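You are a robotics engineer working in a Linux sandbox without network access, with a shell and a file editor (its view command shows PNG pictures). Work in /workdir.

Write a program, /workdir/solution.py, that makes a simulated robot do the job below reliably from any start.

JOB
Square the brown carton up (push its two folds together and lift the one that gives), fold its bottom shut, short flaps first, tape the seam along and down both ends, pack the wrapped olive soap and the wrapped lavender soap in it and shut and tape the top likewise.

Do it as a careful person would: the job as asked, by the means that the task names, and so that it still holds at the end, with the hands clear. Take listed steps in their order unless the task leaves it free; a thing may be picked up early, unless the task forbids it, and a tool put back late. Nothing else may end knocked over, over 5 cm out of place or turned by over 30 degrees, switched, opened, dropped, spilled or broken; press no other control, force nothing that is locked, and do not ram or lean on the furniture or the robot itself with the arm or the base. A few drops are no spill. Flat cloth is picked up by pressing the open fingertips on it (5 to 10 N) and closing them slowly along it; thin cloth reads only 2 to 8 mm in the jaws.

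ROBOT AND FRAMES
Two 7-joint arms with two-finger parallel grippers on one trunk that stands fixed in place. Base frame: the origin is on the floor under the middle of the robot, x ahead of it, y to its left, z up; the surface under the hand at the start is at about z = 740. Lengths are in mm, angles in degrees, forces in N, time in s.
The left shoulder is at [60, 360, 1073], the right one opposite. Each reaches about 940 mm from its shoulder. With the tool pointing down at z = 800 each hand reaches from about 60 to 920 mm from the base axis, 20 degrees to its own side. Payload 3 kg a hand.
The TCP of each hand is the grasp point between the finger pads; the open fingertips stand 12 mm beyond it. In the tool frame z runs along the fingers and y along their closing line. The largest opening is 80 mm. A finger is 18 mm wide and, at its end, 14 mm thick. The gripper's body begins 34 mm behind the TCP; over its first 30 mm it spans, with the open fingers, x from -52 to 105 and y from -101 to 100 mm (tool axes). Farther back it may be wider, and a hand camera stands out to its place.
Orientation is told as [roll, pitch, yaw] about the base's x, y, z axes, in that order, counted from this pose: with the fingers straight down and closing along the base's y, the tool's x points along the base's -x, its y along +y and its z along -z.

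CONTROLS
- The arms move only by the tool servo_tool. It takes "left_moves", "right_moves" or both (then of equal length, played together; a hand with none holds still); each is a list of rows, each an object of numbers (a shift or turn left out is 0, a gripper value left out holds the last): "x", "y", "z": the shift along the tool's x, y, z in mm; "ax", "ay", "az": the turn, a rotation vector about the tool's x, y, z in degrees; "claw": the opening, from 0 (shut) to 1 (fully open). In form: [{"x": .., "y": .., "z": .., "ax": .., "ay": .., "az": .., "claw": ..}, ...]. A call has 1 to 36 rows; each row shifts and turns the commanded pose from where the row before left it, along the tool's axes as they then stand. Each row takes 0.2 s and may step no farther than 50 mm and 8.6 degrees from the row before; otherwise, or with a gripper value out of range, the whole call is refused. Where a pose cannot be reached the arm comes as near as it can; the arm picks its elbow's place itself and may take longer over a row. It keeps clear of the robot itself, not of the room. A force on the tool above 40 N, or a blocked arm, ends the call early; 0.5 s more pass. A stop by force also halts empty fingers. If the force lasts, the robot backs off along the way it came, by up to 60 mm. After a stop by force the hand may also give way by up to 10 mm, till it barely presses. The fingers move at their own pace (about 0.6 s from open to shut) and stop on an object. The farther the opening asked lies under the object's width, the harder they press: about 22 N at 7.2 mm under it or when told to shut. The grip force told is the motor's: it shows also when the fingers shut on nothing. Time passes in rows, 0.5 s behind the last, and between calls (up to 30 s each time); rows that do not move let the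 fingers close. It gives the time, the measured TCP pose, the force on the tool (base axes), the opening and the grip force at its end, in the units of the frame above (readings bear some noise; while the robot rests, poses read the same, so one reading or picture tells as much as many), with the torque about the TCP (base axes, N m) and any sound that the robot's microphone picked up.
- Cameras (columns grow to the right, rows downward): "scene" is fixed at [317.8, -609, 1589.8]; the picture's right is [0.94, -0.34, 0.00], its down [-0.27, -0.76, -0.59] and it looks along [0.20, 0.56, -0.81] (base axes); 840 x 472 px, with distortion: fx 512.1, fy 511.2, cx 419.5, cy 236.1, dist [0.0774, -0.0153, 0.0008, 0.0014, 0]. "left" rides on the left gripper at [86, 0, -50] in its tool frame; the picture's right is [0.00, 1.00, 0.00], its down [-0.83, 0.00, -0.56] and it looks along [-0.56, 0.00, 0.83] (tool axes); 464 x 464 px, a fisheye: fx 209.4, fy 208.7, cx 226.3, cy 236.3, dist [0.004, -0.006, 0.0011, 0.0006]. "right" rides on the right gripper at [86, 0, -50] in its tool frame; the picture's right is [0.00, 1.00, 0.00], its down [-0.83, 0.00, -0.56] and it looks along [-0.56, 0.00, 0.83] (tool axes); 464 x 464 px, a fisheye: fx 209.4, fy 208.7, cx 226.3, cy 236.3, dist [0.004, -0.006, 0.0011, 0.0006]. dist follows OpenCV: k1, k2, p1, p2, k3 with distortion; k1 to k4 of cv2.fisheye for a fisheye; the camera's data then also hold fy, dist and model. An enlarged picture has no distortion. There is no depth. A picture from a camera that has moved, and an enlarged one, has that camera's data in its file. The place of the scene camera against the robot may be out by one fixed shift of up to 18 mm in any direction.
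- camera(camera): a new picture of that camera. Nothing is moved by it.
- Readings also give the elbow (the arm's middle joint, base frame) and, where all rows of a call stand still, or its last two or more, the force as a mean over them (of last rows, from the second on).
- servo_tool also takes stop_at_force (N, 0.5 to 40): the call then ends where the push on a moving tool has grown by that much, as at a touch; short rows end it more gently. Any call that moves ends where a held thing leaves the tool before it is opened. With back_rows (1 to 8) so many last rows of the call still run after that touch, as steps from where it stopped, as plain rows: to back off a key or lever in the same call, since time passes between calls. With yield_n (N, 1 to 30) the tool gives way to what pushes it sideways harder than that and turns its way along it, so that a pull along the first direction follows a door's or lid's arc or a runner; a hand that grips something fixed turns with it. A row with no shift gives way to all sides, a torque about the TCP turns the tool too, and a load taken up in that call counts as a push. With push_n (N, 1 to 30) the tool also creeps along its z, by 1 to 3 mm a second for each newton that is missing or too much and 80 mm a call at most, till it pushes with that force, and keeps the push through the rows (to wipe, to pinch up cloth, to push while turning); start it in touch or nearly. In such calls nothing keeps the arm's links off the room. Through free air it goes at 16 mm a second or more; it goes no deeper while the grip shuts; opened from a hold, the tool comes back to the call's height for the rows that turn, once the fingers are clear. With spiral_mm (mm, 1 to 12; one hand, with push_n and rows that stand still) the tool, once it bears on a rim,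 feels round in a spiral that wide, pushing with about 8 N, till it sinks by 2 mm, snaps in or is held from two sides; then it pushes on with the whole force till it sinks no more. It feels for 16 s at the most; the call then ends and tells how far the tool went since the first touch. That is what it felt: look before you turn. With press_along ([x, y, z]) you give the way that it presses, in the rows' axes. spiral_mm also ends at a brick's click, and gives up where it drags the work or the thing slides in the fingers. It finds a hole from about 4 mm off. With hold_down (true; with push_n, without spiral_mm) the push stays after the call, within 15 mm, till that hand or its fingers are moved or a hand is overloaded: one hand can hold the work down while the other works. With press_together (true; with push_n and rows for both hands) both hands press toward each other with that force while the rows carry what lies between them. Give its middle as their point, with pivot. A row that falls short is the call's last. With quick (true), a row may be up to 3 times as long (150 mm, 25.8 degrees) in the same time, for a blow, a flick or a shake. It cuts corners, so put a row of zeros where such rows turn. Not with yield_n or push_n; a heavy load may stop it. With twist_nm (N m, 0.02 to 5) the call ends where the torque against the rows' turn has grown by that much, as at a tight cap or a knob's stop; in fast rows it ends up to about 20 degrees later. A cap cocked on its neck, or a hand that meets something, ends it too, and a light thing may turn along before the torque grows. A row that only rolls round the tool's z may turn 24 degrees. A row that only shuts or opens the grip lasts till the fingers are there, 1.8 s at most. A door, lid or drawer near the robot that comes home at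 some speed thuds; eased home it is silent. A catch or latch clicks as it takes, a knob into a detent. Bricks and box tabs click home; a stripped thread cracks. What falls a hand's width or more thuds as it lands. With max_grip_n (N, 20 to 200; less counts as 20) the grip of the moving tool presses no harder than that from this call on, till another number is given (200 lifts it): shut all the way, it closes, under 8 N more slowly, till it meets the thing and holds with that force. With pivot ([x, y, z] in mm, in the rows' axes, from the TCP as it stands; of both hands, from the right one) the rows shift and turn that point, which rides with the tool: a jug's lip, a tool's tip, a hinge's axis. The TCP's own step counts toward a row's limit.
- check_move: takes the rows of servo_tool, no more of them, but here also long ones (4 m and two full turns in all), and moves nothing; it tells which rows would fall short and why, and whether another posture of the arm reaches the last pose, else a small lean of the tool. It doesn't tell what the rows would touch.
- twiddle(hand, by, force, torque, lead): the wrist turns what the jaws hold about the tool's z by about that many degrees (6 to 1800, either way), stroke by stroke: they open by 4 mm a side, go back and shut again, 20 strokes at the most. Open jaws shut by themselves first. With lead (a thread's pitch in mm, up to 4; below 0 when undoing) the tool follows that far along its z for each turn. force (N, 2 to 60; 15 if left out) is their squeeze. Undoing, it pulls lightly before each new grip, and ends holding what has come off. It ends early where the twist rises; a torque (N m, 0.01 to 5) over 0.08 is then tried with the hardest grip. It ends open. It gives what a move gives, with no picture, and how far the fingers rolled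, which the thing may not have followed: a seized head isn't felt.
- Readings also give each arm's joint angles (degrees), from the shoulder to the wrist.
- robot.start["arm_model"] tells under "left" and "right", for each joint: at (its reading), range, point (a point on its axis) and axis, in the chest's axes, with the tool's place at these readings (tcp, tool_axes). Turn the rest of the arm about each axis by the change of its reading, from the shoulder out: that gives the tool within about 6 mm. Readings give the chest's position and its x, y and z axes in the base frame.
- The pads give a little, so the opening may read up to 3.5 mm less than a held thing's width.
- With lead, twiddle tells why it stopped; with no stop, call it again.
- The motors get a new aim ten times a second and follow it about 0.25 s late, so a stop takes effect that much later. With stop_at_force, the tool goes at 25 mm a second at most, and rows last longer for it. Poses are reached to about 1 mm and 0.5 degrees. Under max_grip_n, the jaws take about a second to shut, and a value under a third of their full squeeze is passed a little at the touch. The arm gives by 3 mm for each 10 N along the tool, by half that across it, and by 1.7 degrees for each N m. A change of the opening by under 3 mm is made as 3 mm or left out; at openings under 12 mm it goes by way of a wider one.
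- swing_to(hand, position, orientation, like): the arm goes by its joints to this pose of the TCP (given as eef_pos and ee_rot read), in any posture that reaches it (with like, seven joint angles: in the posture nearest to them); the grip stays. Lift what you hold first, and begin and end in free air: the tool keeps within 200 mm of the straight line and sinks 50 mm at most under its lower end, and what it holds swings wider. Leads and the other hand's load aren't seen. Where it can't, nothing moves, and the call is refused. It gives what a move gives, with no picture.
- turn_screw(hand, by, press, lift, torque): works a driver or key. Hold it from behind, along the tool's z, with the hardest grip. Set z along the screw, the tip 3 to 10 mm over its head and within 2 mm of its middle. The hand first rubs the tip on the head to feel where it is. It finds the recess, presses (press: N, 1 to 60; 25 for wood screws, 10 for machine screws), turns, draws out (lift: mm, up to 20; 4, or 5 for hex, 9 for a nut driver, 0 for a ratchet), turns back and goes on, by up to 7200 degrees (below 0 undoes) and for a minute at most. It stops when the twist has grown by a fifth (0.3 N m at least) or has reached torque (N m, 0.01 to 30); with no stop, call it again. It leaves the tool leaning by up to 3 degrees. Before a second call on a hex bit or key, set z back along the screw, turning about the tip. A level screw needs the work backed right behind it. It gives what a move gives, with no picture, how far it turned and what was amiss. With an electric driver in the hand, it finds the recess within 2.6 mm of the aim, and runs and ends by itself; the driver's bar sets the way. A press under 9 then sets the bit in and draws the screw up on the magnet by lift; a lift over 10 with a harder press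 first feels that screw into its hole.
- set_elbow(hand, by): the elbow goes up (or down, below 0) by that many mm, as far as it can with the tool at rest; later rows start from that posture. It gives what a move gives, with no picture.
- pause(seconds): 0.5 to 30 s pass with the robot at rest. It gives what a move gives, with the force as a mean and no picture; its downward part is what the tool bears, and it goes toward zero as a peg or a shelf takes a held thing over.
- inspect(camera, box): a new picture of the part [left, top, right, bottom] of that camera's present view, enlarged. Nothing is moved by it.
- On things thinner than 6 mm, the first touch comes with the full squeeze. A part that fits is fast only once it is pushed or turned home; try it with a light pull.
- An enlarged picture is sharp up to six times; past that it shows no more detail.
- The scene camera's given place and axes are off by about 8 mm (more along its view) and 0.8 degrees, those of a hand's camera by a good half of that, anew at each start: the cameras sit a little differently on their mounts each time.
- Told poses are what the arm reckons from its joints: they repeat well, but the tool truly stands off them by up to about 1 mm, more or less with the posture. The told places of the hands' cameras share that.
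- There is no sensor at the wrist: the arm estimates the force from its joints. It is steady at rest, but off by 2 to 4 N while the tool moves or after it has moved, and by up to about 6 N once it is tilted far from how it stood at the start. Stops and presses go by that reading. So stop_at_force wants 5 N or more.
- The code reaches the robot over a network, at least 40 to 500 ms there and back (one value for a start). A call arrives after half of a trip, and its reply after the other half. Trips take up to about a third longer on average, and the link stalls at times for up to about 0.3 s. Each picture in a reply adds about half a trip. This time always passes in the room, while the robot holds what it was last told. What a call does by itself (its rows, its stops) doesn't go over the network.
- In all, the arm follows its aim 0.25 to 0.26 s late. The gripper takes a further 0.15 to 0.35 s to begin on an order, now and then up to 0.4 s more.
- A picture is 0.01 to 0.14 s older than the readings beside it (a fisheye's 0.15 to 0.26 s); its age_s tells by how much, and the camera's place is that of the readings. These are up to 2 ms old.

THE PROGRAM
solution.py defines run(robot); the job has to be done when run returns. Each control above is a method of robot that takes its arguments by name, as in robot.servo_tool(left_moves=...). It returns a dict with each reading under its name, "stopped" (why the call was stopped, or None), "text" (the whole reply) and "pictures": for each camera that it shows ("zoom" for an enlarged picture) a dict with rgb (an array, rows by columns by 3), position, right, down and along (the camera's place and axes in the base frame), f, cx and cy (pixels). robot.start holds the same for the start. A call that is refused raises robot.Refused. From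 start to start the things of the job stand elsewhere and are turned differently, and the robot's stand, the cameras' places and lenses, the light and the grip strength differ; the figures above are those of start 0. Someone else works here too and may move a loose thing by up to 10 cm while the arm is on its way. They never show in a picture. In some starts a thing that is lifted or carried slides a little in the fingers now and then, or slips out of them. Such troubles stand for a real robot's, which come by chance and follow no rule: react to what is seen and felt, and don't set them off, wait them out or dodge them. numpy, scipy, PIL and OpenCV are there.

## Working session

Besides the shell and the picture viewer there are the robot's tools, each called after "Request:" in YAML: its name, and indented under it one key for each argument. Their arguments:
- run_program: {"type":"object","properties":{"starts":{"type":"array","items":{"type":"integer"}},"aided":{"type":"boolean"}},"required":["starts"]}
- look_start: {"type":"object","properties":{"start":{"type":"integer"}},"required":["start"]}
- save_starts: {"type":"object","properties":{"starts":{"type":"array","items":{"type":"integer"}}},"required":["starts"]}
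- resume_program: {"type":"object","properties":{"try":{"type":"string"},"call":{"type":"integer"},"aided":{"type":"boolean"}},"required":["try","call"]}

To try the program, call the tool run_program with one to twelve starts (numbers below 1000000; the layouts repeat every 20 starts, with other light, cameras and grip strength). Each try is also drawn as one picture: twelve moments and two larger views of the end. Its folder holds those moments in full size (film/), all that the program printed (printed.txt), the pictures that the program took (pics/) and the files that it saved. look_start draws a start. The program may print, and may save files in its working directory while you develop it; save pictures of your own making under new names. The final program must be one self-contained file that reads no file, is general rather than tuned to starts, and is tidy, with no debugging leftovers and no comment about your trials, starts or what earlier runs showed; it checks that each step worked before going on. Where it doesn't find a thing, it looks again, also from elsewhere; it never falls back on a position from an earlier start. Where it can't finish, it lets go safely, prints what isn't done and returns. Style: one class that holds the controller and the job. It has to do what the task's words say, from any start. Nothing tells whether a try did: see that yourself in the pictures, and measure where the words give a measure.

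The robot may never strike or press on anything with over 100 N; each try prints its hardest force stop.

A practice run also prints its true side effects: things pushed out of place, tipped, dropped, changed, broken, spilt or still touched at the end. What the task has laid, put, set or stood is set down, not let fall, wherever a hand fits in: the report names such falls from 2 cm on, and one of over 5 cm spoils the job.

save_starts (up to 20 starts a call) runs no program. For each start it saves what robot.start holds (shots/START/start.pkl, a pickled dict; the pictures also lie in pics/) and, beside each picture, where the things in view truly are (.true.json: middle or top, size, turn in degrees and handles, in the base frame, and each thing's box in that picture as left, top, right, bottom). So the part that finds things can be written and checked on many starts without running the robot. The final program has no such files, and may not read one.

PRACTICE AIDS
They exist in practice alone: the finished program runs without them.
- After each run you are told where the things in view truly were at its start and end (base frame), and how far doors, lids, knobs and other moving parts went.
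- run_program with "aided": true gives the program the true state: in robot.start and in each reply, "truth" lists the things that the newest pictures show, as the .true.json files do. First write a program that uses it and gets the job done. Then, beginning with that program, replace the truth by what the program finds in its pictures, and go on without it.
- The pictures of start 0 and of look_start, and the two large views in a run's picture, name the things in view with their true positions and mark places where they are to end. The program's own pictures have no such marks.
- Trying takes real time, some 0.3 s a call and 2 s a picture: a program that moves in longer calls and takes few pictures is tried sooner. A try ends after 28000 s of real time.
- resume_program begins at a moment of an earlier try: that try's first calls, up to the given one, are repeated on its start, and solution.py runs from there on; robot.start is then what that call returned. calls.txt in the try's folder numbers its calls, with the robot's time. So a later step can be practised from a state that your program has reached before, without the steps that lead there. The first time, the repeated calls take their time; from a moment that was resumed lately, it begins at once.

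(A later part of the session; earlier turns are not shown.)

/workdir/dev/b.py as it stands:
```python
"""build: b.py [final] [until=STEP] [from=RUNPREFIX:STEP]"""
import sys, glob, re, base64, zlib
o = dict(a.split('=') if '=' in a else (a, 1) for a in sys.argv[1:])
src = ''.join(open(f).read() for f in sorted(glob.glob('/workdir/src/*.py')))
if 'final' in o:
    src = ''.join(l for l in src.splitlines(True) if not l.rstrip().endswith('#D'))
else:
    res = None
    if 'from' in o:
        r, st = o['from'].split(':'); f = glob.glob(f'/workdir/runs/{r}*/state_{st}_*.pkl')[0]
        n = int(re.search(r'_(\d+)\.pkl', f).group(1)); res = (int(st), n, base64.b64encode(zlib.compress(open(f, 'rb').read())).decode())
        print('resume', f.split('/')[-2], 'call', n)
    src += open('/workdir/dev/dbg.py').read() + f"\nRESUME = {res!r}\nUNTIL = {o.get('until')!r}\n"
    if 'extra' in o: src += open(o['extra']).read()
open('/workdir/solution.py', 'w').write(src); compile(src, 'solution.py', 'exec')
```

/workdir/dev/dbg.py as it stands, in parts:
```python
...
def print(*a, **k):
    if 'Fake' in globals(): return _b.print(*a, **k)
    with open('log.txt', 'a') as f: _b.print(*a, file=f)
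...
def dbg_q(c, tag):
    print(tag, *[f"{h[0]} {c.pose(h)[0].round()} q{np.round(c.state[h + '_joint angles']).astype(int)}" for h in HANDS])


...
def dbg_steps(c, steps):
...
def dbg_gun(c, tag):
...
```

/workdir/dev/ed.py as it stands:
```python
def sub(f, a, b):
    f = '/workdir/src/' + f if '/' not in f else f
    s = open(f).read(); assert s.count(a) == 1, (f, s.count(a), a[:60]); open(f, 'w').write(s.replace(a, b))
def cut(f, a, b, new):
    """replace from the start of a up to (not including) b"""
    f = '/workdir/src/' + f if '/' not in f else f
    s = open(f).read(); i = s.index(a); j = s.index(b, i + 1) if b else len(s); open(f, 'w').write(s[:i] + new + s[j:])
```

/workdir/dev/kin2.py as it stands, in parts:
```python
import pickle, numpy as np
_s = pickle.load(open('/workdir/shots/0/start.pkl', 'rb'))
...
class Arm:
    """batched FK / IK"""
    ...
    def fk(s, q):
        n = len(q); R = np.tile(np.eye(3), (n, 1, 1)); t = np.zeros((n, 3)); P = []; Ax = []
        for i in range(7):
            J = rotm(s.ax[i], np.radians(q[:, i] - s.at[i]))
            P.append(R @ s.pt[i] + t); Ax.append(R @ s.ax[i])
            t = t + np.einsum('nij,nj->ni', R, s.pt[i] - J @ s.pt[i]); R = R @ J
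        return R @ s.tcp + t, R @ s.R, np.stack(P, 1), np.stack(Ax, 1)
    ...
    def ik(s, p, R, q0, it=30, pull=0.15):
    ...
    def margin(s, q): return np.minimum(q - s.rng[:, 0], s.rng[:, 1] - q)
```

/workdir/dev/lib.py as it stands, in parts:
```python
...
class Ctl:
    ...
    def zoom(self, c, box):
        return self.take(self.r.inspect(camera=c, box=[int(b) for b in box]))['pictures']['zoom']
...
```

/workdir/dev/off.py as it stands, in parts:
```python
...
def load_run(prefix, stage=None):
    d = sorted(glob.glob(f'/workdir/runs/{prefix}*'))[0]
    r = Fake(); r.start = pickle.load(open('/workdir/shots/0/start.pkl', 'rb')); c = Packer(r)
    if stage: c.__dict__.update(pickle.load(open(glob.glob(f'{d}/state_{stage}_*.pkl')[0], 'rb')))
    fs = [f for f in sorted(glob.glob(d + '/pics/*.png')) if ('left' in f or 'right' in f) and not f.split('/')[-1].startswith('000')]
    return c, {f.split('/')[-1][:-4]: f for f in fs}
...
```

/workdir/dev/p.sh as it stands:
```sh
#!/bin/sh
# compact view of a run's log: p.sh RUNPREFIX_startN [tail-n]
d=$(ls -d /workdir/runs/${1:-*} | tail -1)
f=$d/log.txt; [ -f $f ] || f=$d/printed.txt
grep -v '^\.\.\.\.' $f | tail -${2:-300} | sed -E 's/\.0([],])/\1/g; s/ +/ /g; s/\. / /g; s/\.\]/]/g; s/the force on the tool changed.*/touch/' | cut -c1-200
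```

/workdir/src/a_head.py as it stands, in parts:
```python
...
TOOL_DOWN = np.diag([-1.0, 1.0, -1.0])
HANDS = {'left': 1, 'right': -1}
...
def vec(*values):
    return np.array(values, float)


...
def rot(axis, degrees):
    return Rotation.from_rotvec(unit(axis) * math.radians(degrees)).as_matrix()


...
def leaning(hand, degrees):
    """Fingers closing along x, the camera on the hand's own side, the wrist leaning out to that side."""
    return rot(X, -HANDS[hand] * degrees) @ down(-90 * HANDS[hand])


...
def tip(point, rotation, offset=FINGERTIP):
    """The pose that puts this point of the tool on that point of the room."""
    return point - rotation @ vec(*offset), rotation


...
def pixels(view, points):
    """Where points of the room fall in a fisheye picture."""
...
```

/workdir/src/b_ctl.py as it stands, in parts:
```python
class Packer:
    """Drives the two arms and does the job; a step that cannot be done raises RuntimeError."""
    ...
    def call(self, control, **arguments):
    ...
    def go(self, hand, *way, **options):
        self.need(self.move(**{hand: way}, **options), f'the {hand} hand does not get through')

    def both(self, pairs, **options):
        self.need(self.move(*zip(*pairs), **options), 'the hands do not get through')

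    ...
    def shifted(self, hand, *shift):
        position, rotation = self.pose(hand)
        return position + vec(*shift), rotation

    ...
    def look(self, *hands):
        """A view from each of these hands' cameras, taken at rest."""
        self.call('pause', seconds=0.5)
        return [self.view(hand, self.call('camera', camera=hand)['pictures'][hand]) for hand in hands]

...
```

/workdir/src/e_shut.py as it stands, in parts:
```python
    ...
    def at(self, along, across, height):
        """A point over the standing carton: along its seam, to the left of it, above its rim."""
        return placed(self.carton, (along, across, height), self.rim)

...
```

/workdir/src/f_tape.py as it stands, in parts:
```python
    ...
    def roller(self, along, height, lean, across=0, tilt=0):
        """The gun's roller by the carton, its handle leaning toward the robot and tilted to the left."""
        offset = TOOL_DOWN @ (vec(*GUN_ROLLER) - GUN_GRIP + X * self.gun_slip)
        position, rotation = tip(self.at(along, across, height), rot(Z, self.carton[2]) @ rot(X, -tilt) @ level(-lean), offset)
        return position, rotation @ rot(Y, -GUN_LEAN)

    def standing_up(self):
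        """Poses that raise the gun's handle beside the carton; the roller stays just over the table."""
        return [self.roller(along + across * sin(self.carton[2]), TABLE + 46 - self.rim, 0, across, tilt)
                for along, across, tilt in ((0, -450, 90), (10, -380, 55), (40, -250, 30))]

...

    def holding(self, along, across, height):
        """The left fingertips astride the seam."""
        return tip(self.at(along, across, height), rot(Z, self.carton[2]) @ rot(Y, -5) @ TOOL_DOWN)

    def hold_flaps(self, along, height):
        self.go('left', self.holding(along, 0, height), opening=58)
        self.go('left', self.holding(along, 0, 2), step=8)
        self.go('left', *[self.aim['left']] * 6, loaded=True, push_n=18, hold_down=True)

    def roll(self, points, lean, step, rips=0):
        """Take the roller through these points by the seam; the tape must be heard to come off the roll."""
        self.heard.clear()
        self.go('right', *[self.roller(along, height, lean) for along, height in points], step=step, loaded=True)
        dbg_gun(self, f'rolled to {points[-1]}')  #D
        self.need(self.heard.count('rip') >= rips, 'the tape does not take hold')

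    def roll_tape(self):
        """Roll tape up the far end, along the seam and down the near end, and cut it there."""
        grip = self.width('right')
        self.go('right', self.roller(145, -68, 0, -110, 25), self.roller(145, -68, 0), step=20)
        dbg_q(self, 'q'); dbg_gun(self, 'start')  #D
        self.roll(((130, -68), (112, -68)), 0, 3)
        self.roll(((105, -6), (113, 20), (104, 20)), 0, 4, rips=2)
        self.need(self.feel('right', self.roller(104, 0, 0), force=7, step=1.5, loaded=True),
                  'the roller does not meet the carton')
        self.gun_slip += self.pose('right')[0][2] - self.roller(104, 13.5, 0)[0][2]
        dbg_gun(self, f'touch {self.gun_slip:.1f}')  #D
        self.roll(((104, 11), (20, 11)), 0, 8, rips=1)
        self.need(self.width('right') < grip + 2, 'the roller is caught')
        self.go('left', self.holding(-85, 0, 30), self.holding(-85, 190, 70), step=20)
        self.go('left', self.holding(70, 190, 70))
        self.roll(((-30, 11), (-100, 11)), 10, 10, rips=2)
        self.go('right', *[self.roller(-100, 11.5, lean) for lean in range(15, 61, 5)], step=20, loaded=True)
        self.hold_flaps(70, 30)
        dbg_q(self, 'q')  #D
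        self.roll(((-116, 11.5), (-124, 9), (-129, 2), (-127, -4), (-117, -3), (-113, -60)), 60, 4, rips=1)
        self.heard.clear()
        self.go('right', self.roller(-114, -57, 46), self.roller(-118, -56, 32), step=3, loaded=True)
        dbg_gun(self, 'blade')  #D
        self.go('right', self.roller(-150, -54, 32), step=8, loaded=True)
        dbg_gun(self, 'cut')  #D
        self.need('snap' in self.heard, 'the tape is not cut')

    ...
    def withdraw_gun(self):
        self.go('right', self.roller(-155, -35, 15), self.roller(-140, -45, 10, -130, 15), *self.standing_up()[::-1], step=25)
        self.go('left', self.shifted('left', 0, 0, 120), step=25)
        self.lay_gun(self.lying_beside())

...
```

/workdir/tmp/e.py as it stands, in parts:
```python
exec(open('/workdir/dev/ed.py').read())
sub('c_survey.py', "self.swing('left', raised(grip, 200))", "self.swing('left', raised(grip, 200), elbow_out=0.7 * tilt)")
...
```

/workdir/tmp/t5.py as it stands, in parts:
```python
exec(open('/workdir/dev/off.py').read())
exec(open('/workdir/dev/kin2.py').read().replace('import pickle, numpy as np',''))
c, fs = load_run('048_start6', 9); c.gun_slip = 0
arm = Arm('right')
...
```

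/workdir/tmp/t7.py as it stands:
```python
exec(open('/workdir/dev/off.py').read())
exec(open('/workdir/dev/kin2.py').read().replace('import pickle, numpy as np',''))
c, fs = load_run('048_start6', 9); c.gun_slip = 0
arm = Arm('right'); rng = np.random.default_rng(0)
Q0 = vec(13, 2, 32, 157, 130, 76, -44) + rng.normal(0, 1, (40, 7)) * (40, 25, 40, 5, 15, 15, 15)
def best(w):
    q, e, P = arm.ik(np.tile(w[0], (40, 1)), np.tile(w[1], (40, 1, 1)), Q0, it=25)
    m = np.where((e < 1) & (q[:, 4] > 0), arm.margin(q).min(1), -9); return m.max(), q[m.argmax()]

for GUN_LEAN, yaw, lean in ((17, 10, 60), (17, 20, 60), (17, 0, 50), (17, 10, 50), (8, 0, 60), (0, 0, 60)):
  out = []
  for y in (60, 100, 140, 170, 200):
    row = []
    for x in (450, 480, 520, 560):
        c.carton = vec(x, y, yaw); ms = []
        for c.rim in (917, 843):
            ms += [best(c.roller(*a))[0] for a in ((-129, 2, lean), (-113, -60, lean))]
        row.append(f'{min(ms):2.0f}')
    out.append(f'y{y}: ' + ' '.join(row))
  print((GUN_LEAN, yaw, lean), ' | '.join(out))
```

```bash
cd /workdir; sed -n '168,180p' runs/051_start6/calls.txt | cut -c1-200; grep -E '^(16[6-9]|17[0-9]) ' runs/051_start6/q.txt; grep -E '^spot|standing' runs/051_start6/log.txt | head -8; for s in 14 9; do grep -E '^spot|standing' runs/051_start$s/log.txt | head -7; done; cat dev/off.py; time python3 tmp/t7.py
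```

```text
168 288.5 s servo_tool
169 292.2 s servo_tool
170 292.3 s camera
171 294.9 s servo_tool
172 297.4 s servo_tool
173 299.5 s servo_tool
174 301.3 s servo_tool
175 307.8 s servo_tool
176 307.9 s camera
177 309.7 s servo_tool
178 311.7 s swing_to
179 319.5 s servo_tool
180 320.5 s servo_tool
167 servo 286.9 l [439, 254, 991] [24, -23, -9, 156, -8, 42, 28] 58 r [603, 76, 1111] [21, 18, 6, 104, 84, 63, 62] 22
168 servo 288.5 l [595, 271, 999] [22, 2, -13, 129, -2, 45, 18] 58 r [602, 77, 1111] [21, 18, 6, 104, 84, 63, 62] 22
169 servo 292.2 l [595, 271, 999] [22, 2, -13, 129, -2, 44, 18] 58 r [452, 59, 1114] [24, -6, 10, 134, 96, 56, 44] 22
171 servo 294.9 l [595, 271, 999] [22, 2, -13, 129, -2, 44, 18] 58 r [312, 42, 1047] [29, -20, 21, 160, 137, 54, -30] 22
172 servo 297.4 l [618, 83, 959] [34, 18, -8, 113, 0, 45, 34] 58 r [312, 42, 1047] [29, -20, 21, 160, 137, 54, -31] 22
173 servo 299.5 l [617, 81, 932] [34, 20, -7, 114, 0, 41, 34] 58 r [312, 42, 1046] [29, -20, 21, 160, 137, 54, -31] 22
174 servo 301.3 l [617, 79, 931] [34, 21, -7, 114, 0, 41, 34] 58 r [312, 42, 1047] [29, -20, 21, 160, 137, 55, -31] 22
175 servo 307.8 l [618, 79, 931] [34, 21, -7, 114, 0, 41, 35] 58 r [297, 40, 974] [27, -8, 22, 162, 142, 62, -42] 24
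177 servo 309.7 l [617, 81, 1051] [34, 12, -7, 108, -2, 56, 35] 58 r [297, 40, 1060] [30, -25, 22, 162, 138, 52, -27] 24
178 swing 311.7 l [450, 380, 1100] [-3, -29, 0, 143, 0, 66, -3] 58 r [297, 40, 1060] [30, -25, 22, 162, 138, 52, -27] 24
179 servo 319.5 l [450, 380, 1100] [-3, -29, 0, 143, 0, 66, -3] 58 r [562, -188, 810] [38, 26, -17, 129, -4, 29, 109] 22
spot [570.  80.   4.] leaflet None
[101] standing [560.9  53.6 -86.9  -0.4   3. ] 0.92 err [ 0.4 -0.4  0.1] W88 b:0,0,0,0 t:0,-0,1,0
[113] standing [550.9  80.2   2.9  -1.3  14.1] 0.94 err [ 0.4 -0.8 -1.1] W75 b:0,0,0,-0 t:0,-0,1,0
[122] standing [552.2  81.    5.  -38.5   0.5] 0.9 err [ 0.7 -1.5  0. ] W89 b:0,0,-39,-39 t:0,-0,1,0
[133] standing [551.2  81.5   5.9 -38.3   0.3] 0.91 err [ 0.2 -1.5 -0.1] W89 b:87,90,-39,-39 t:0,-0,0,1
[142] standing [548.4  73.6   6.9  44.4   2.3] 0.97 err [ 0.4 -0.9  0.9] Wnan b:89,89,45,45 t:-0,0,-0,1
[192] standing [552.8  71.2   7.8  72.7   1.5] 0.97 err [ 0.8 -0.8  0.8] W87 b:90,90,90,90 t:-0,0,2,-1
[242] standing [556.8  70.5   7.6  74.3   1.1] 0.97 err [ 0.8 -0.5  0.6] W87 b:90,90,90,90 t:-0,0,2,-1
spot [450. 200.  14.] leaflet [ 746.  -70. -100.]
[103] standing [443.6 178.2 -92.6  -0.1  -0.5] 0.95 err [ 0.1  0.7 -0.6] W89 b:0,0,0,0 t:0,-0,0,0
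[115] standing [432.2 196.   14.5   0.7  14.4] 0.95 err [-0.3 -0.5  0.5] W76 b:0,0,0,0 t:0,-0,0,-0
[124] standing [432.  196.   17.6 -40.7   2. ] 0.89 err [0.  0.  0.6] W89 b:0,0,-40,-40 t:0,-0,1,-0
[135] standing [431.4 195.6  19.5 -40.8   2.2] 0.9 err [ 0.4 -0.4  1.5] W89 b:86,88,-40,-40 t:0,-0,0,0
[144] standing [434.1 193.5  20.7  44.6   4.3] 0.9 err [0.6 0.5 1.7] W88 b:89,89,45,45 t:0,nan,0,1
[185] standing [434.7 194.1  21.6  86.4   4.6] 0.9 err [0.7 0.1 1.6] W87 b:90,90,90,90 t:0,-0,0,1
spot [560. 100.   4.] leaflet [ 833. -186. -101.]
[111] standing [550.5  74.6 -91.3   0.2  -0.1] 0.91 err [ 0.5 -0.4 -0.3] W89 b:0,0,0,0 t:0,-0,1,-0
[123] standing [541.4  98.1   3.8   2.2  14.5] 0.91 err [ 0.9 -0.9 -0.2] W75 b:0,0,0,-0 t:0,-0,1,-0
[132] standing [541.7  97.6   6.1 -39.7   1.4] 0.9 err [ 0.7 -0.9  0.1] W89 b:0,0,-39,-40 t:0,-0,1,-0
[143] standing [540.9  97.8   7.4 -39.7   2. ] 0.92 err [ 1.4 -1.2  0.4] W89 b:86,90,-39,-39 t:0,-0,1,0
[152] standing [541.2  98.1   7.2  46.6   3.1] 0.96 err [ 0.7 -0.4  0.2] Wnan b:88,90,46,46 t:0,nan,-1,0
[180] standing [540.9  97.2   7.9  55.1   3.8] 0.96 err [-0.1 -1.3  0.9] Wnan b:89,90,53,53 t:0,-0,0,0
import sys, pickle, json, time, glob
exec(''.join(open(f).read() for f in sorted(glob.glob('/workdir/src/*.py'))) + open('/workdir/dev/dbg.py').read())
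class Fake: pass
def pic(f):
    p = json.load(open(f[:-4] + '.json')); p['rgb'] = cv2.imread(f)[:, :, ::-1].copy(); return p
def load_run(prefix, stage=None):
    d = sorted(glob.glob(f'/workdir/runs/{prefix}*'))[0]
    r = Fake(); r.start = pickle.load(open('/workdir/shots/0/start.pkl', 'rb')); c = Packer(r)
    if stage: c.__dict__.update(pickle.load(open(glob.glob(f'{d}/state_{stage}_*.pkl')[0], 'rb')))
    fs = [f for f in sorted(glob.glob(d + '/pics/*.png')) if ('left' in f or 'right' in f) and not f.split('/')[-1].startswith('000')]
    return c, {f.split('/')[-1][:-4]: f for f in fs}
def V(c, f): return c.view('left' if 'left' in f.split('/')[-1] else 'right', pic(f))
def overlay(c, f, parts, size=460, col=(255, 255, 0)):
    v = V(c, f); P = np.vstack(parts); m = (P.min(0) + P.max(0)) / 2; r = np.linalg.norm(P - m, axis=1).max() * 1.15
    R = axes(m - v['position'], v['axes'][:, 0]); fo = size / 2 * np.linalg.norm(m - v['position']) / r
    g = (np.arange(size) - size / 2) / fo; rays = np.stack(np.broadcast_arrays(g[None, :], g[:, None], 1.0), -1) @ R.T
    v['bgr'] = cv2.imread(f); im, shown = sample(v, v['position'] + rays, 'bgr'); im = im.copy(); im[~shown] //= 2
    for p in parts:
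        l = (p - v['position']) @ R; uv = l[:, :2] / l[:, 2:] * fo + size / 2
        cv2.polylines(im, [cv2.convexHull(np.rint(uv * 16).astype(np.int32))], True, col, 1, cv2.LINE_AA, 4)
    return im
(17, 10, 60) y60:  4  7 12 17 | y100:  7 11 16 21 | y140:  5 10 17 24 | y170:  3  8 15 21 | y200:  0  5 12 18
(17, 20, 60) y60:  4  7 10 10 | y100:  8 11 15 18 | y140: 13 16 20 25 | y170: 17 20 24 28 | y200: 20 23 28 32
(17, 0, 50) y60: -9  1  9 16 | y100: -9 -9  5 11 | y140: -9 -9  2  8 | y170: -9 -9 -9  6 | y200: -9 -9 -9  4
(17, 10, 50) y60:  8 11 16 21 | y100: 11 15 20 25 | y140: 10 16 22 28 | y170:  8 13 20 27 | y200:  6 11 18 25
(8, 0, 60) y60:  2  7 14 19 | y100: -9  4 12 19 | y140: -9  1  8 15 | y170: -9 -9  6 13 | y200: -9 -9  5 11
(0, 0, 60) y60: 10 13 17 21 | y100: 12 17 22 27 | y140:  9 14 21 28 | y170:  7 12 19 26 | y200:  6 11 17 24
real	0m3.907s
user	0m3.972s
sys	0m0.060s
```

```bash
cd /workdir
cat > tmp/x_near.py <<'E'


def _zoom(c):
    c.withdraw_gun()
    c.both([[(c.at(side * 190, side * 130, 110), rot(Z, -25) @ leaning(hand, 10)) for hand, side in HANDS.items()]], opening=80)
    dbg_q(c, 'tapelook'); vs = c.look(*HANDS)
    for v, e in zip(vs, (1, -1)):
        u, w = pixels(v, c.at(e * 105, 0, -20)).round().astype(int).tolist()
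        c.call('inspect', camera=v['hand'], box=[max(u - 80, 0), max(w - 80, 0), u + 80, w + 80])
def _w(c):
    dbg_steps(c, []); c.gun_slip = -0.4; c.aim['right'] = c.roller(-100, 11.5, 60)
    c.roll(((-116, 11.5), (-124, 9), (-129, 2), (-127, -4)), 60, 4)
    c.roll(((-119, -3), (-104, -46)), 60, 9)
    c.heard.clear()
    c.go('right', c.roller(-114, -57, 46), c.roller(-118, -56, 32), step=3, loaded=True)
    dbg_gun(c, 'blade')
    c.go('right', c.roller(-150, -54, 32), step=8, loaded=True)
    dbg_gun(c, 'cut')
    _zoom(c)
Packer.work = _w
E
python3 dev/b.py from=051_start6:9 extra=tmp/x_near.py; cat dev/z.py
```

```text
resume 051_start6 call 142
"""z.py RUN... : rectified tape zooms (far, near) for each taping of these runs -> tmp/a.jpg"""
exec(open('/workdir/dev/off.py').read())
rows = []
for name in sys.argv[1:]:
    d = f'/workdir/runs/{name}'
    zs = sorted(glob.glob(d + '/pics/*zoom.png'))
    for k in range(0, len(zs), 2):
        st = [s for s in (10, 15) if glob.glob(f'{d}/state_{s}_*.pkl')][min(k // 2, 1):][:1] or [14]
        c, fs = load_run(name, st[0]); ims = []
        for f, e in zip(zs[k:k + 2], (1, -1)):
            p = pic(f); hand = 'left' if e > 0 else 'right'
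            told = np.column_stack([p['right'], p['down'], p['along']])
            par = [g for g in sorted(glob.glob(d + f'/pics/*{hand}.png')) if g < f][-1]; v = V(c, par)
            A = v['axes'] @ v['told'][1].T @ told
            S = 1.6
            ys = np.arange(-60, 60, 1 / S); ss = np.arange(-100, 70, 1 / S)[::-1]
            Yg, Sg = np.meshgrid(ys, ss)
            P = np.stack([e * (113 - np.maximum(Sg, 0)), Yg, np.minimum(Sg, 0) + 1.5], -1)
            l = (placed(c.carton, P, c.rim) - v['position']) @ A
            uv = (l[..., :2] / l[..., 2:] * p['f'] + (p['cx'], p['cy'])).astype(np.float32)
            im = cv2.remap(cv2.imread(f), uv[..., 0], uv[..., 1], cv2.INTER_LINEAR)
            im = np.clip(im * (130 / max(np.median(im[..., 2]), 20)), 0, 255).astype(np.uint8)
            for s in range(-80, 70, 20):
                r = int((70 - s) * S); cv2.line(im, (0, r), (12, r), (255, 255, 0)); cv2.putText(im, str(s), (14, r + 4), 0, 0.35, (255, 255, 0))
            cv2.putText(im, f"{name[4:]} {'BT'[k // 2 > 0]} {'far' if e > 0 else 'near'}", (50, 12), 0, 0.4, (0, 255, 255))
            ims.append(im)
        rows.append(np.hstack(ims))
while len(rows) % 4: rows.append(np.zeros_like(rows[0]))
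cv2.imwrite('tmp/a.jpg', np.vstack([np.hstack(rows[j:j + 4]) for j in range(0, len(rows), 4)]))
```

Request:
resume_program:
  try: "051_start6"
  call: 174
  aided: true

```text
start 6: the program crashed; ended at 312 s after 5 calls; force stops 0; side effects: parcel back bottom is still touched; parcel front bottom is still touched; parcel gun is still touched; picture: runs/052_start6/film.png
truly, at the start (base frame, mm): brown carton middle [649.0, -23.0, 742.0], turned -90.0 degrees; wrapped olive soap middle [513.0, 224.0, 760.0], turned -121.0 degrees; brown carton inside top [604.0, -23.0, 818.0], turned -90.0 degrees; wrapped lavender soap middle [751.0, 186.0, 760.0], turned 110.0 degrees; brown carton back wall middle [649.0, -173.0, 751.0], turned to 178.0 degrees (shut 90.0, open 0.0); brown carton back top flap middle [738.0, -173.0, 751.0], turned to 0.0 degrees (shut 90.0, open 0.0); brown carton right wall middle [649.0, -209.0, 744.0], turned to 2.0 degrees (shut 90.0, open 0.0); brown carton right top flap middle [734.0, -208.0, 744.0], turned to -0.0 degrees (shut 90.0, open 0.0); brown carton back bottom flap middle [560.0, -173.0, 751.0], turned to 0.0 degrees (shut 90.0, open 0.0); brown carton right bottom flap middle [564.0, -209.0, 744.0], turned to -0.0 degrees (shut 90.0, open 0.0); brown carton front top flap middle [738.0, -23.0, 742.0], turned to 0.0 degrees (shut 90.0, open 0.0); brown carton left wall middle [649.0, 12.0, 748.0], turned to 2.0 degrees (shut 90.0, open 0.0); brown carton left top flap middle [734.0, 12.0, 748.0], turned to 0.0 degrees (shut 90.0, open 0.0); brown carton front bottom flap middle [560.0, -24.0, 742.0], turned to 0.0 degrees (shut 90.0, open 0.0); brown carton left bottom flap middle [564.0,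 12.0, 748.0], turned to 0.0 degrees (shut 90.0, open 0.0); red tape gun middle [689.0, -486.0, 769.0], turned 10.0 degrees
truly, at the end (base frame, mm): brown carton middle [556.0, -5.0, 866.0], turned 6.0 degrees; wrapped olive soap middle [514.0, 410.0, 760.0], turned 0.0 degrees; brown carton inside top [547.0, 71.0, 911.0], turned 6.0 degrees; wrapped lavender soap middle [679.0, 339.0, 760.0], turned -180.0 degrees; brown carton right bottom flap middle [624.0, 82.0, 913.0], turned to 90.0 degrees (shut 90.0, open 0.0); red tape gun middle [391.0, 52.0, 1000.0], turned 3.0 degrees; brown carton back bottom flap middle [550.0, 111.0, 917.0], turned to 90.3 degrees (shut 90.0, open 0.0); brown carton right wall middle [662.0, 84.0, 866.0], turned to 87.4 degrees (shut 90.0, open 0.0); brown carton front bottom flap middle [552.0, 33.0, 917.0], turned to 90.3 degrees (shut 90.0, open 0.0); brown carton back wall middle [545.0, 149.0, 866.0], turned to 92.6 degrees (shut 90.0, open 0.0); brown carton left bottom flap middle [478.0, 62.0, 913.0], turned to 90.0 degrees (shut 90.0, open 0.0); brown carton right top flap middle [662.0, 84.0, 781.0], turned to 0.0 degrees (shut 90.0, open 0.0); brown carton left wall middle [440.0, 60.0, 866.0], turned to 87.4 degrees (shut 90.0, open 0.0); brown carton back top flap middle [545.0, 149.0, 778.0], turned to -0.4 degrees (shut 90.0, open 0.0); brown carton front top flap middle [556.0, -4.0, 778.0], turned to 1.7 degrees (shut 90.0, open 0.0); brown carton left top flap middle [439.0, 60.0, 782.0], turned to -0.0 degrees (shut 90.0, open 0.0)
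truly, parts that move: brown carton back wall turns from 90 (shut) to 0 (open) degrees: 178 at the start, 45 to 178 on the way, 92.6 at the end; brown carton back top flap turns from 90 (shut) to 0 (open) degrees: 0 at the start, -1 to 2.2 on the way, -0.4 at the end; brown carton right wall turns from 90 (shut) to 0 (open) degrees: 2 at the start, 2 to 135 on the way, 87.4 at the end; brown carton right top flap turns from 90 (shut) to 0 (open) degrees: -0 at the start, -0 to -0 on the way, 0 at the end; brown carton back bottom flap turns from 90 (shut) to 0 (open) degrees: 0 at the start, -80.8 to 90.3 on the way, 90.3 at the end; brown carton right bottom flap turns from 90 (shut) to 0 (open) degrees: -0 at the start, -0 to 169.2 on the way, 90 at the end; brown carton front top flap turns from 90 (shut) to 0 (open) degrees: 0 at the start, -0.8 to 2.3 on the way, 1.7 at the end; brown carton left wall turns from 90 (shut) to 0 (open) degrees: 2 at the start, 2 to 135 on the way, 87.4 at the end
Traceback (most recent call last):
  File "solution.py", line 1164, in run
    Packer(robot).work()
    ~~~~~~~~~~~~~~~~~~^^
  File "solution.py", line 1297, in _w
    c.go('right', c.roller(-114, -57, 46), c.roller(-118, -56, 32), step=3, loaded=True)
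    ~~~~^^^^^^^^^^^^^^^^^^^^^^^^^^^^^^^^^^^^^^^^^^^^^^^^^^^^^^^^^^^^^^^^^^^^^^^^^^^^^^^^
  File "solution.py", line 310, in go
    self.need(self.move(**{hand: way}, **options), f'the {hand} hand does not get through')
    ~~~~~~~~~^^^^^^^^^^^^^^^^^^^^^^^^^^^^^^^^^^^^^^^^^^^^^^^^^^^^^^^^^^^^^^^^^^^^^^^^^^^^^^
  File "solution.py", line 352, in need
    raise RuntimeError(trouble)
RuntimeError: the right hand does not get through
```

```bash
cd /workdir; sh dev/p.sh 052_start6; cat runs/052_start6/q.txt
```

```text
[144] rolled to (-127, -4) true [-125.5 1.6 -5.8] in-hand [0.3 0.8 1.1] turn 0.3 pitch 0.4 FR [ 2 -2 -6] FL [-4 0 18] w 22.0 
[146] rolled to (-104, -46) true [-123.1 -4.9 -70.1] in-hand [ 5.8 -26.9 -6.3] turn -8.6 pitch -1.7 FR [-2 -2 -5] FL [-4 -0 17] w 25.5 
 >> 147 right hand out of reach, approached as far as the arm can: row 25 (row 25: the arm would meet the other arm; short by 3.0 mm and 1.0 degrees)
143 servo 304.3 l [618, 79, 931] [34, 21, -7, 114, 0, 41, 34] 58 r [285, 39, 1030] [31, -21, 23, 164, 142, 55, -32] 22
145 servo 306.3 l [618, 79, 931] [34, 21, -7, 114, 0, 41, 35] 58 r [306, 42, 988] [27, -10, 22, 161, 140, 60, -40] 26
147 servo 311.9 l [619, 80, 932] [34, 21, -7, 114, 0, 41, 35] 58 r [359, 50, 1031] [26, -10, 17, 151, 120, 54, 2] 26
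```

```bash
cd /workdir; cat > tmp/t8.py <<'E'
exec(open('/workdir/dev/off.py').read())
exec(open('/workdir/dev/kin2.py').read().replace('import pickle, numpy as np',''))
c, fs = load_run('048_start6', 9); c.gun_slip = 0
arm = Arm('right'); rng = np.random.default_rng(0)
Q0 = vec(13, 2, 32, 157, 130, 76, -44) + rng.normal(0, 1, (40, 7)) * (40, 25, 40, 5, 15, 15, 15)
def best(w):
    q, e, P = arm.ik(np.tile(w[0], (40, 1)), np.tile(w[1], (40, 1, 1)), Q0, it=25)
    m = np.where((e < 1) & (q[:, 4] > 0), arm.margin(q).min(1), -9); return m.max(), q[m.argmax()]

print('x = 450 480 520 560 600')
for GUN_LEAN, yaw, lean in ((17, 5, 75), (17, 12, 75), (17, 20, 75), (17, 30, 75), (17, 40, 75), (0, 10, 75)):
  out = []
  for y in (0, 60, 100, 140, 170, 200):
    row = []
    for x in (450, 480, 520, 560, 600):
        c.carton = vec(x, y, yaw); ms = []
        for c.rim in (917, 843):
            ms += [best(c.roller(*a))[0] for a in ((-129, 2, lean), (-113, -60, lean))]
        row.append(f'{min(ms):2.0f}')
    out.append(f'y{y}: ' + ' '.join(row))
  print((GUN_LEAN, yaw, lean), ' | '.join(out))
GUN_LEAN = 17
for car in ((550, 75, 7), (450, 200, 25)):
  c.carton = vec(*car)
  for c.rim in (917, 843): print(car, c.rim, c.roller(-113, -60, 75)[0], *best(c.roller(-113, -60, 75)))
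al = Arm('left'); print(al.fk(np.array([[34, 21, -7, 114, 0, 41, 35.]]))[2].round()); print(arm.fk(np.array([[26, -10, 17, 151, 120, 54, 2.]]))[2].round())
E
python3 tmp/t8.py; for d in runs/04[6-8]* runs/05[01]*; do echo $d $(grep -h -E '^(spot|table)' $d/log.txt); done | cut -c6-
```

```text
x = 450 480 520 560 600
(17, 5, 75) y0: -9 -9  1  6 11 | y60: -9  1  7 12 17 | y100: -9 -9  4 11 17 | y140: -9 -9  0  6 13 | y170: -9 -9 -9  4 10 | y200: -9 -9 -9  2  8
(17, 12, 75) y0: -9 -9  2  6 10 | y60: -9  2  7 11 16 | y100:  4  7 11 16 21 | y140:  3  9 15 21 26 | y170:  0  6 13 20 26 | y200: -9  4 10 17 23
(17, 20, 75) y0: -9 -9 -9  1  6 | y60: -9  3  6  9 11 | y100:  3  7 11 15 19 | y140:  8 11 15 20 25 | y170: 12 15 19 24 29 | y200: 16 19 23 28 32
(17, 30, 75) y0:  1 -9  1  9 15 | y60: -9  1  2  9 16 | y100:  1  1  5 11 18 | y140:  7  7 10 15 21 | y170: 11 14 15 19 24 | y200: 15 18 21 23 27
(17, 40, 75) y0:  4  9 15 22 28 | y60:  2  7 14 21 28 | y100:  2  7 14 21 28 | y140:  4  9 15 22 29 | y170:  7 11 17 24 30 | y200: 11 14 20 26 32
(0, 10, 75) y0: -9  0 -9  4 10 | y60:  5  7 11 13 17 | y100: 10 12 16 20 23 | y140: 15 18 22 25 29 | y170: 20 22 26 30 33 | y200: 24 27 30 34 37
(550, 75, 7) 917 [273.1  37.  936.1] 15.709299835928391 [ -45.9   54.4   80.   158.3  139.7   40.3 -109.5]
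(550, 75, 7) 843 [273.1  37.  862.1] 19.2882290974089 [ -32.    54.4   61.6  154.7  131.4   50.6 -109.1]
(450, 200, 25) 917 [198.4  78.3 936.1] 18.92313940513918 [-33.1  51.8  80.5 155.1 128.7  36.9 -97.6]
(450, 200, 25) 843 [198.4  78.3 862.1] 22.148454159042473 [-17.2  49.3  60.8 151.9 123.2  49.4 -97.9]
[[[  60.  360. 1073.]
  [  60.  360. 1073.]
  [ 154.  297. 1368.]
  [ 223.  262. 1339.]
  [ 520.  118. 1126.]
  [ 520.  118. 1126.]
  [ 607.   78. 1026.]]]
[[[  60. -360. 1073.]
  [  60. -360. 1073.]
  [  11. -384. 1384.]
  [  70. -328. 1398.]
  [ 302. -131. 1149.]
  [ 302. -131. 1149.]
  [ 356.  -46. 1054.]]]
046_start1 table front 436.0 left 506.0 spot [570. 80. 0.] leaflet None
046_start10 table front 436.0 left 402.0 spot [570. 80. 0.] leaflet None
046_start12 table front 336.0 left 454.0 spot [560. 90. 0.] leaflet [ 878. -207. -85.]
046_start19 table front 244.0 left 550.0 spot [480. 170. 0.] leaflet None
046_start3 table front 436.0 left 554.0 spot [570. 80. 0.] leaflet None
046_start8 table front 232.0 left 402.0 spot [560. 90. 0.] leaflet [ 794. -300. -90.]
047_start0 table front 288.0 left 454.0 spot [560. 90. 0.] leaflet [ 916. -199. -92.]
047_start10 table front 436.0 left 406.0 spot [570. 80. 0.] leaflet None
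047_start13 table front 388.0 left 554.0 spot [560. 90. 0.] leaflet None
047_start2 table front 340.0 left 454.0 spot [560. 90. 0.] leaflet [ 898. -183. -108.]
047_start4 table front 392.0 left 406.0 spot [560. 90. 0.] leaflet None
047_start5 table front 340.0 left 554.0 spot [560. 90. 0.] leaflet None
048_start0 table front 288.0 left 454.0 spot [560. 90. 0.] leaflet [ 916. -199. -92.]
048_start13 table front 388.0 left 558.0 spot [560. 90. 0.] leaflet None
048_start19 table front 244.0 left 550.0 spot [480. 170. 0.] leaflet None
048_start4 table front 392.0 left 406.0 spot [560. 90. 0.] leaflet None
048_start6 table front 440.0 left 558.0 spot [570. 80. 0.] leaflet None
048_start7 table front 284.0 left 454.0 spot [560. 90. 0.] leaflet None
050_start13 table front 388.0 left 554.0 spot [560. 90. 0.] leaflet None
050_start14 table front 236.0 left 502.0 spot [460. 190. 0.] leaflet [ 746. -70. -100.]
050_start17 table front 336.0 left 506.0 spot [560. 90. 0.] leaflet [ 872. -126. -109.]
050_start6 table front 440.0 left 558.0 spot [570. 80. 0.] leaflet None
050_start9 table front 236.0 left 502.0 spot [560. 100. 0.] leaflet [ 833. -186. -101.]
051_start14 table front 236.0 left 502.0 spot [450. 200. 14.] leaflet [ 746. -70. -100.]
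051_start6 table front 440.0 left 558.0 spot [570. 80. 4.] leaflet None
051_start9 table front 236.0 left 498.0 spot [560. 100. 4.] leaflet [ 833. -186. -101.]
```

```bash
cd /workdir; python3 - <<'E'
exec(open('/workdir/dev/ed.py').read())
cut('f_tape.py', "    def holding(self", "    def roll(self", '''    def holding(self, along, across, height):
        """The left fingertips astride the seam, the wrist leaning out toward the nearer end."""
        return tip(self.at(along, across, height), rot(Z, self.carton[2]) @ rot(Y, 2.5 + along / 11) @ TOOL_DOWN)

    def hold_flaps(self, along, height):
        self.go('left', self.holding(along, 0, height), opening=58)
        self.go('left', self.holding(along, 0, 2), step=8)
        self.go('left', *[self.aim['left']] * 6, loaded=True, push_n=18, hold_down=True)

''')
sub('f_tape.py', """        self.go('left', self.holding(-85, 0, 30), self.holding(-85, 190, 70), step=20)
        self.go('left', self.holding(70, 190, 70))
""", """        self.go('left', self.holding(-85, 0, 30), self.holding(-55, 140, 60), self.holding(80, 190, 70), step=20)
""")
sub('f_tape.py', "self.hold_flaps(70, 30)", "self.hold_flaps(80, 30)")
sub('f_tape.py', "((0, -450, 90), (10, -380, 55), (40, -250, 30))", "((0, -490, 90), (10, -400, 55), (40, -260, 30))")
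E
python3 - <<'E'
s = open('/workdir/tmp/x_near.py').read()
i = s.index('def _w(c)')
s = s[:i] + '''def _w(c):
    dbg_steps(c, []); c.gun_slip = -0.4; c.aim['right'] = c.roller(-100, 11.5, 60)
    c.go('left', c.shifted('left', 0, 0, 25)); c.hold_flaps(80, 30)
    c.go('right', *[c.roller(-100, 11.5, lean) for lean in range(60, 77, 4)], step=20, loaded=True)
    c.roll(((-116, 11.5), (-124, 9), (-129, 2), (-127, -4)), 76, 4)
    c.roll(((-119, -3), (-116, -58)), 76, 5)
    c.heard.clear()
    c.go('right', c.roller(-116, -57, 60), c.roller(-114, -57, 46), c.roller(-118, -56, 32), step=4, loaded=True)
    dbg_gun(c, 'blade')
    c.go('right', c.roller(-150, -54, 32), step=8, loaded=True)
    dbg_gun(c, 'cut')
    _zoom(c)
Packer.work = _w
'''
open('/workdir/tmp/x_near.py', 'w').write(s)
E
python3 dev/b.py from=051_start6:9 extra=tmp/x_near.py
```

```text
resume 051_start6 call 142
```

Request:
resume_program:
  try: "051_start6"
  call: 174
  aided: true

```text
start 6: the program ran to its end; ended at 350 s after 26 calls; force stops 0; side effects: none; picture: runs/053_start6/film.png
truly, at the start (base frame, mm): brown carton middle [649.0, -23.0, 742.0], turned -90.0 degrees; wrapped olive soap middle [513.0, 224.0, 760.0], turned -121.0 degrees; brown carton inside top [604.0, -23.0, 818.0], turned -90.0 degrees; wrapped lavender soap middle [751.0, 186.0, 760.0], turned 110.0 degrees; brown carton back wall middle [649.0, -173.0, 751.0], turned to 178.0 degrees (shut 90.0, open 0.0); brown carton back top flap middle [738.0, -173.0, 751.0], turned to 0.0 degrees (shut 90.0, open 0.0); brown carton right wall middle [649.0, -209.0, 744.0], turned to 2.0 degrees (shut 90.0, open 0.0); brown carton right top flap middle [734.0, -208.0, 744.0], turned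 to -0.0 degrees (shut 90.0, open 0.0); brown carton back bottom flap middle [560.0, -173.0, 751.0], turned to 0.0 degrees (shut 90.0, open 0.0); brown carton right bottom flap middle [564.0, -209.0, 744.0], turned to -0.0 degrees (shut 90.0, open 0.0); brown carton front top flap middle [738.0, -23.0, 742.0], turned to 0.0 degrees (shut 90.0, open 0.0); brown carton left wall middle [649.0, 12.0, 748.0], turned to 2.0 degrees (shut 90.0, open 0.0); brown carton left top flap middle [734.0, 12.0, 748.0], turned to 0.0 degrees (shut 90.0, open 0.0); brown carton front bottom flap middle [560.0, -24.0, 742.0], turned to 0.0 degrees (shut 90.0, open 0.0); brown carton left bottom flap middle [564.0, 12.0, 748.0], turned to 0.0 degrees (shut 90.0, open 0.0); red tape gun middle [689.0, -486.0, 769.0], turned 10.0 degrees
truly, at the end (base frame, mm): brown carton middle [555.0, -6.0, 866.0], turned 6.0 degrees; wrapped olive soap middle [514.0, 410.0, 760.0], turned 0.0 degrees; brown carton inside top [547.0, 71.0, 911.0], turned 6.0 degrees; wrapped lavender soap middle [679.0, 339.0, 760.0], turned -180.0 degrees; brown carton left bottom flap middle [477.0, 61.0, 913.0], turned to 90.0 degrees (shut 90.0, open 0.0); brown carton right bottom flap middle [623.0, 81.0, 913.0], turned to 90.0 degrees (shut 90.0, open 0.0); brown carton left wall middle [439.0, 59.0, 866.0], turned to 87.4 degrees (shut 90.0, open 0.0); brown carton right wall middle [661.0, 83.0, 866.0], turned to 87.4 degrees (shut 90.0, open 0.0); brown carton back bottom flap middle [549.0, 110.0, 917.0], turned to 90.3 degrees (shut 90.0, open 0.0); brown carton front bottom flap middle [551.0, 32.0, 917.0], turned to 90.3 degrees (shut 90.0, open 0.0); brown carton back wall middle [545.0, 148.0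, 866.0], turned to 92.6 degrees (shut 90.0, open 0.0); brown carton left top flap middle [439.0, 59.0, 782.0], turned to -0.0 degrees (shut 90.0, open 0.0); brown carton right top flap middle [661.0, 83.0, 782.0], turned to 0.0 degrees (shut 90.0, open 0.0); brown carton back top flap middle [544.0, 148.0, 778.0], turned to -0.9 degrees (shut 90.0, open 0.0); brown carton front top flap middle [555.0, -4.0, 778.0], turned to 2.1 degrees (shut 90.0, open 0.0)
truly, parts that move: brown carton back wall turns from 90 (shut) to 0 (open) degrees: 178 at the start, 92.6 to 178 on the way, 92.6 at the end; brown carton back top flap turns from 90 (shut) to 0 (open) degrees: 0 at the start, -1.1 to 0 on the way, -0.9 at the end; brown carton right wall turns from 90 (shut) to 0 (open) degrees: 2 at the start, 2 to 87.4 on the way, 87.4 at the end; brown carton right top flap turns from 90 (shut) to 0 (open) degrees: -0 at the start, -0 to -0 on the way, 0 at the end; brown carton back bottom flap turns from 90 (shut) to 0 (open) degrees: 0 at the start, 0 to 90.3 on the way, 90.3 at the end; brown carton right bottom flap turns from 90 (shut) to 0 (open) degrees: -0 at the start, -0 to 90 on the way, 90 at the end; brown carton front top flap turns from 90 (shut) to 0 (open) degrees: 0 at the start, 0 to 2.5 on the way, 2.1 at the end; brown carton left wall turns from 90 (shut) to 0 (open) degrees: 2 at the start, 2 to 87.4 on the way, 87.4 at the end
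```

```bash
cd /workdir; sh dev/p.sh 053_start6; cat runs/053_start6/q.txt | head -12
```

```text
[149] rolled to (-127, -4) true [-125.3 3.8 -4 ] in-hand [-0 1.5 2.3] turn 0.6 pitch 0.9 FR [ 0 -4 -7] FL [-2 0 17] w 22.0 
[151] rolled to (-116, -58) true [-124.7 -4.4 -75 ] in-hand [ 4.1 -13.1 -4.4] turn -4.3 pitch -1.2 FR [-2 -1 -8] FL [-0 1 18] w 23.6 rr
[154] blade true [-143.9 -5.7 -61.4] in-hand [ 7.3 -21.9 -8.6] turn -7.0 pitch -2.4 FR [-10 -2 0] FL [ 1 0 17] w 24.3 
[156] cut true [-169 -6.8 -61.2] in-hand [ 7.4 -21.5 -7.1] turn -7.1 pitch -2.0 FR [ 3 0 -8] FL [-0 1 18] w 24.3 
 >> 157 heard: snap
carry [ 581.9 -274 -83.1] [ 696.5 -487.1 9.2] 20
tapelook l [ 722 225 1026] q[ 2 27 8 88 6 68 -108] r [ 374 -77 1025] q[-16 -39 55 149 45 54 -57]
143 servo 302.0 l [617, 80, 948] [34, 19, -7, 114, 0, 43, 34] 58 r [312, 42, 1047] [29, -20, 21, 160, 137, 55, -31] 22
144 servo 303.2 l [630, 84, 960] [29, 26, -5, 98, 8, 65, 27] 58 r [312, 42, 1047] [29, -20, 21, 160, 137, 55, -31] 22
145 servo 304.6 l [630, 83, 932] [29, 28, -5, 99, 8, 62, 27] 58 r [312, 42, 1047] [29, -20, 21, 160, 137, 55, -31] 22
146 servo 306.3 l [630, 82, 932] [29, 28, -5, 100, 8, 61, 27] 58 r [312, 42, 1047] [29, -20, 21, 160, 137, 55, -31] 22
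147 servo 307.9 l [631, 82, 932] [29, 28, -5, 100, 8, 61, 27] 58 r [284, 38, 1004] [28, -15, 25, 165, 148, 65, -58] 22
148 servo 311.2 l [631, 82, 932] [29, 28, -5, 100, 8, 61, 27] 58 r [257, 36, 987] [30, -14, 26, 168, 152, 66, -60] 22
150 servo 314.6 l [631, 82, 932] [29, 28, -5, 100, 8, 61, 27] 58 r [267, 37, 933] [26, 1, 25, 165, 149, 73, -69] 24
152 servo 322.6 l [631, 82, 932] [29, 28, -5, 100, 8, 60, 27] 58 r [359, 49, 1031] [25, -10, 18, 151, 120, 54, 2] 24
153 servo 323.3 l [631, 82, 932] [29, 28, -5, 100, 8, 60, 27] 58 r [362, 49, 1033] [24, -10, 18, 151, 120, 54, 3] 24
155 servo 325.0 l [631, 82, 932] [29, 28, -5, 100, 8, 61, 27] 58 r [334, 45, 1032] [26, -15, 20, 155, 123, 53, 2] 24
157 servo 331.0 l [631, 82, 932] [29, 28, -5, 100, 8, 61, 27] 58 r [559, -236, 790] [45, 29, -27, 131, -8, 26, 111] 22
158 servo 332.6 l [630, 83, 1041] [28, 21, -5, 93, 6, 74, 29] 58 r [559, -236, 789] [45, 30, -27, 131, -8, 27, 111] 22
```

```bash
cd /workdir; cp runs/051_start6/state_9_142.pkl runs/053_start6/state_14_0.pkl; python3 dev/z.py 053_start6; python3 -c "
import cv2,glob,numpy as np
a=cv2.imread('tmp/a.jpg')[:, :384]; z=[cv2.resize(cv2.imread(f),(400,400)) for f in sorted(glob.glob('runs/053_start6/pics/*zoom.png'))]
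a=cv2.resize(a,(int(384*400/a.shape[0]),400)); cv2.imwrite('tmp/a.jpg',np.hstack([a]+z))"
```

```text
(no output)
```

View /workdir/tmp/a.jpg

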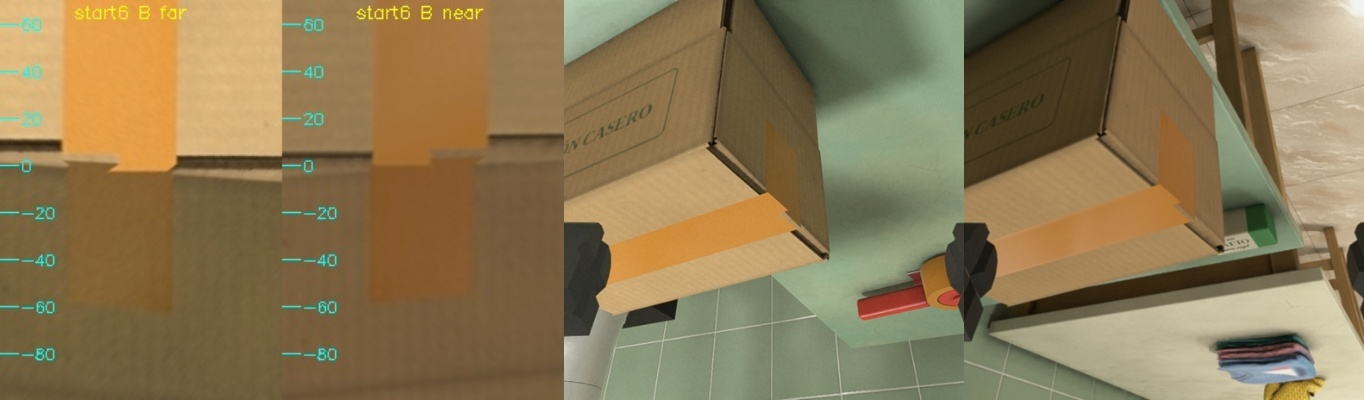

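```bash
cd /workdir; python3 - <<'E'
s = open('/workdir/tmp/x_near.py').read()
i = s.index('def _w(c)')
s = s[:i] + '''def _w(c):
    dbg_steps(c, []); c.gun_slip = -0.4; c.aim['right'] = c.roller(-100, 11.5, 60)
    c.go('left', c.shifted('left', 0, 0, 25)); c.hold_flaps(80, 30)
    c.go('right', *[c.roller(-100, 11.5, lean) for lean in range(60, 77, 4)], step=20, loaded=True)
    c.roll(((-116, 11.5), (-124, 9), (-129, 2), (-127, -4)), 76, 4)
    c.roll(((-119, -3), (-116, -58)), 76, 5)
    c.heard.clear()
    for a, h, l in ((-113, -54, 66), (-110, -50, 57), (-108, -49, 54), (-108, -49, 51), (-108, -49, 48), (-108, -49, 45), (-108, -49, 42)):
        c.go('right', c.roller(a, h, l), step=4, loaded=True)
        dbg_gun(c, f'lean {l}')
        if 'snap' in c.heard: break
    c.go('right', c.roller(-150, -49, l), step=8, loaded=True)
    dbg_gun(c, 'cut')
Packer.work = _w
'''
open('/workdir/tmp/x_near.py', 'w').write(s)
E
python3 dev/b.py from=051_start6:9 extra=tmp/x_near.py
```

```text
resume 051_start6 call 142
```

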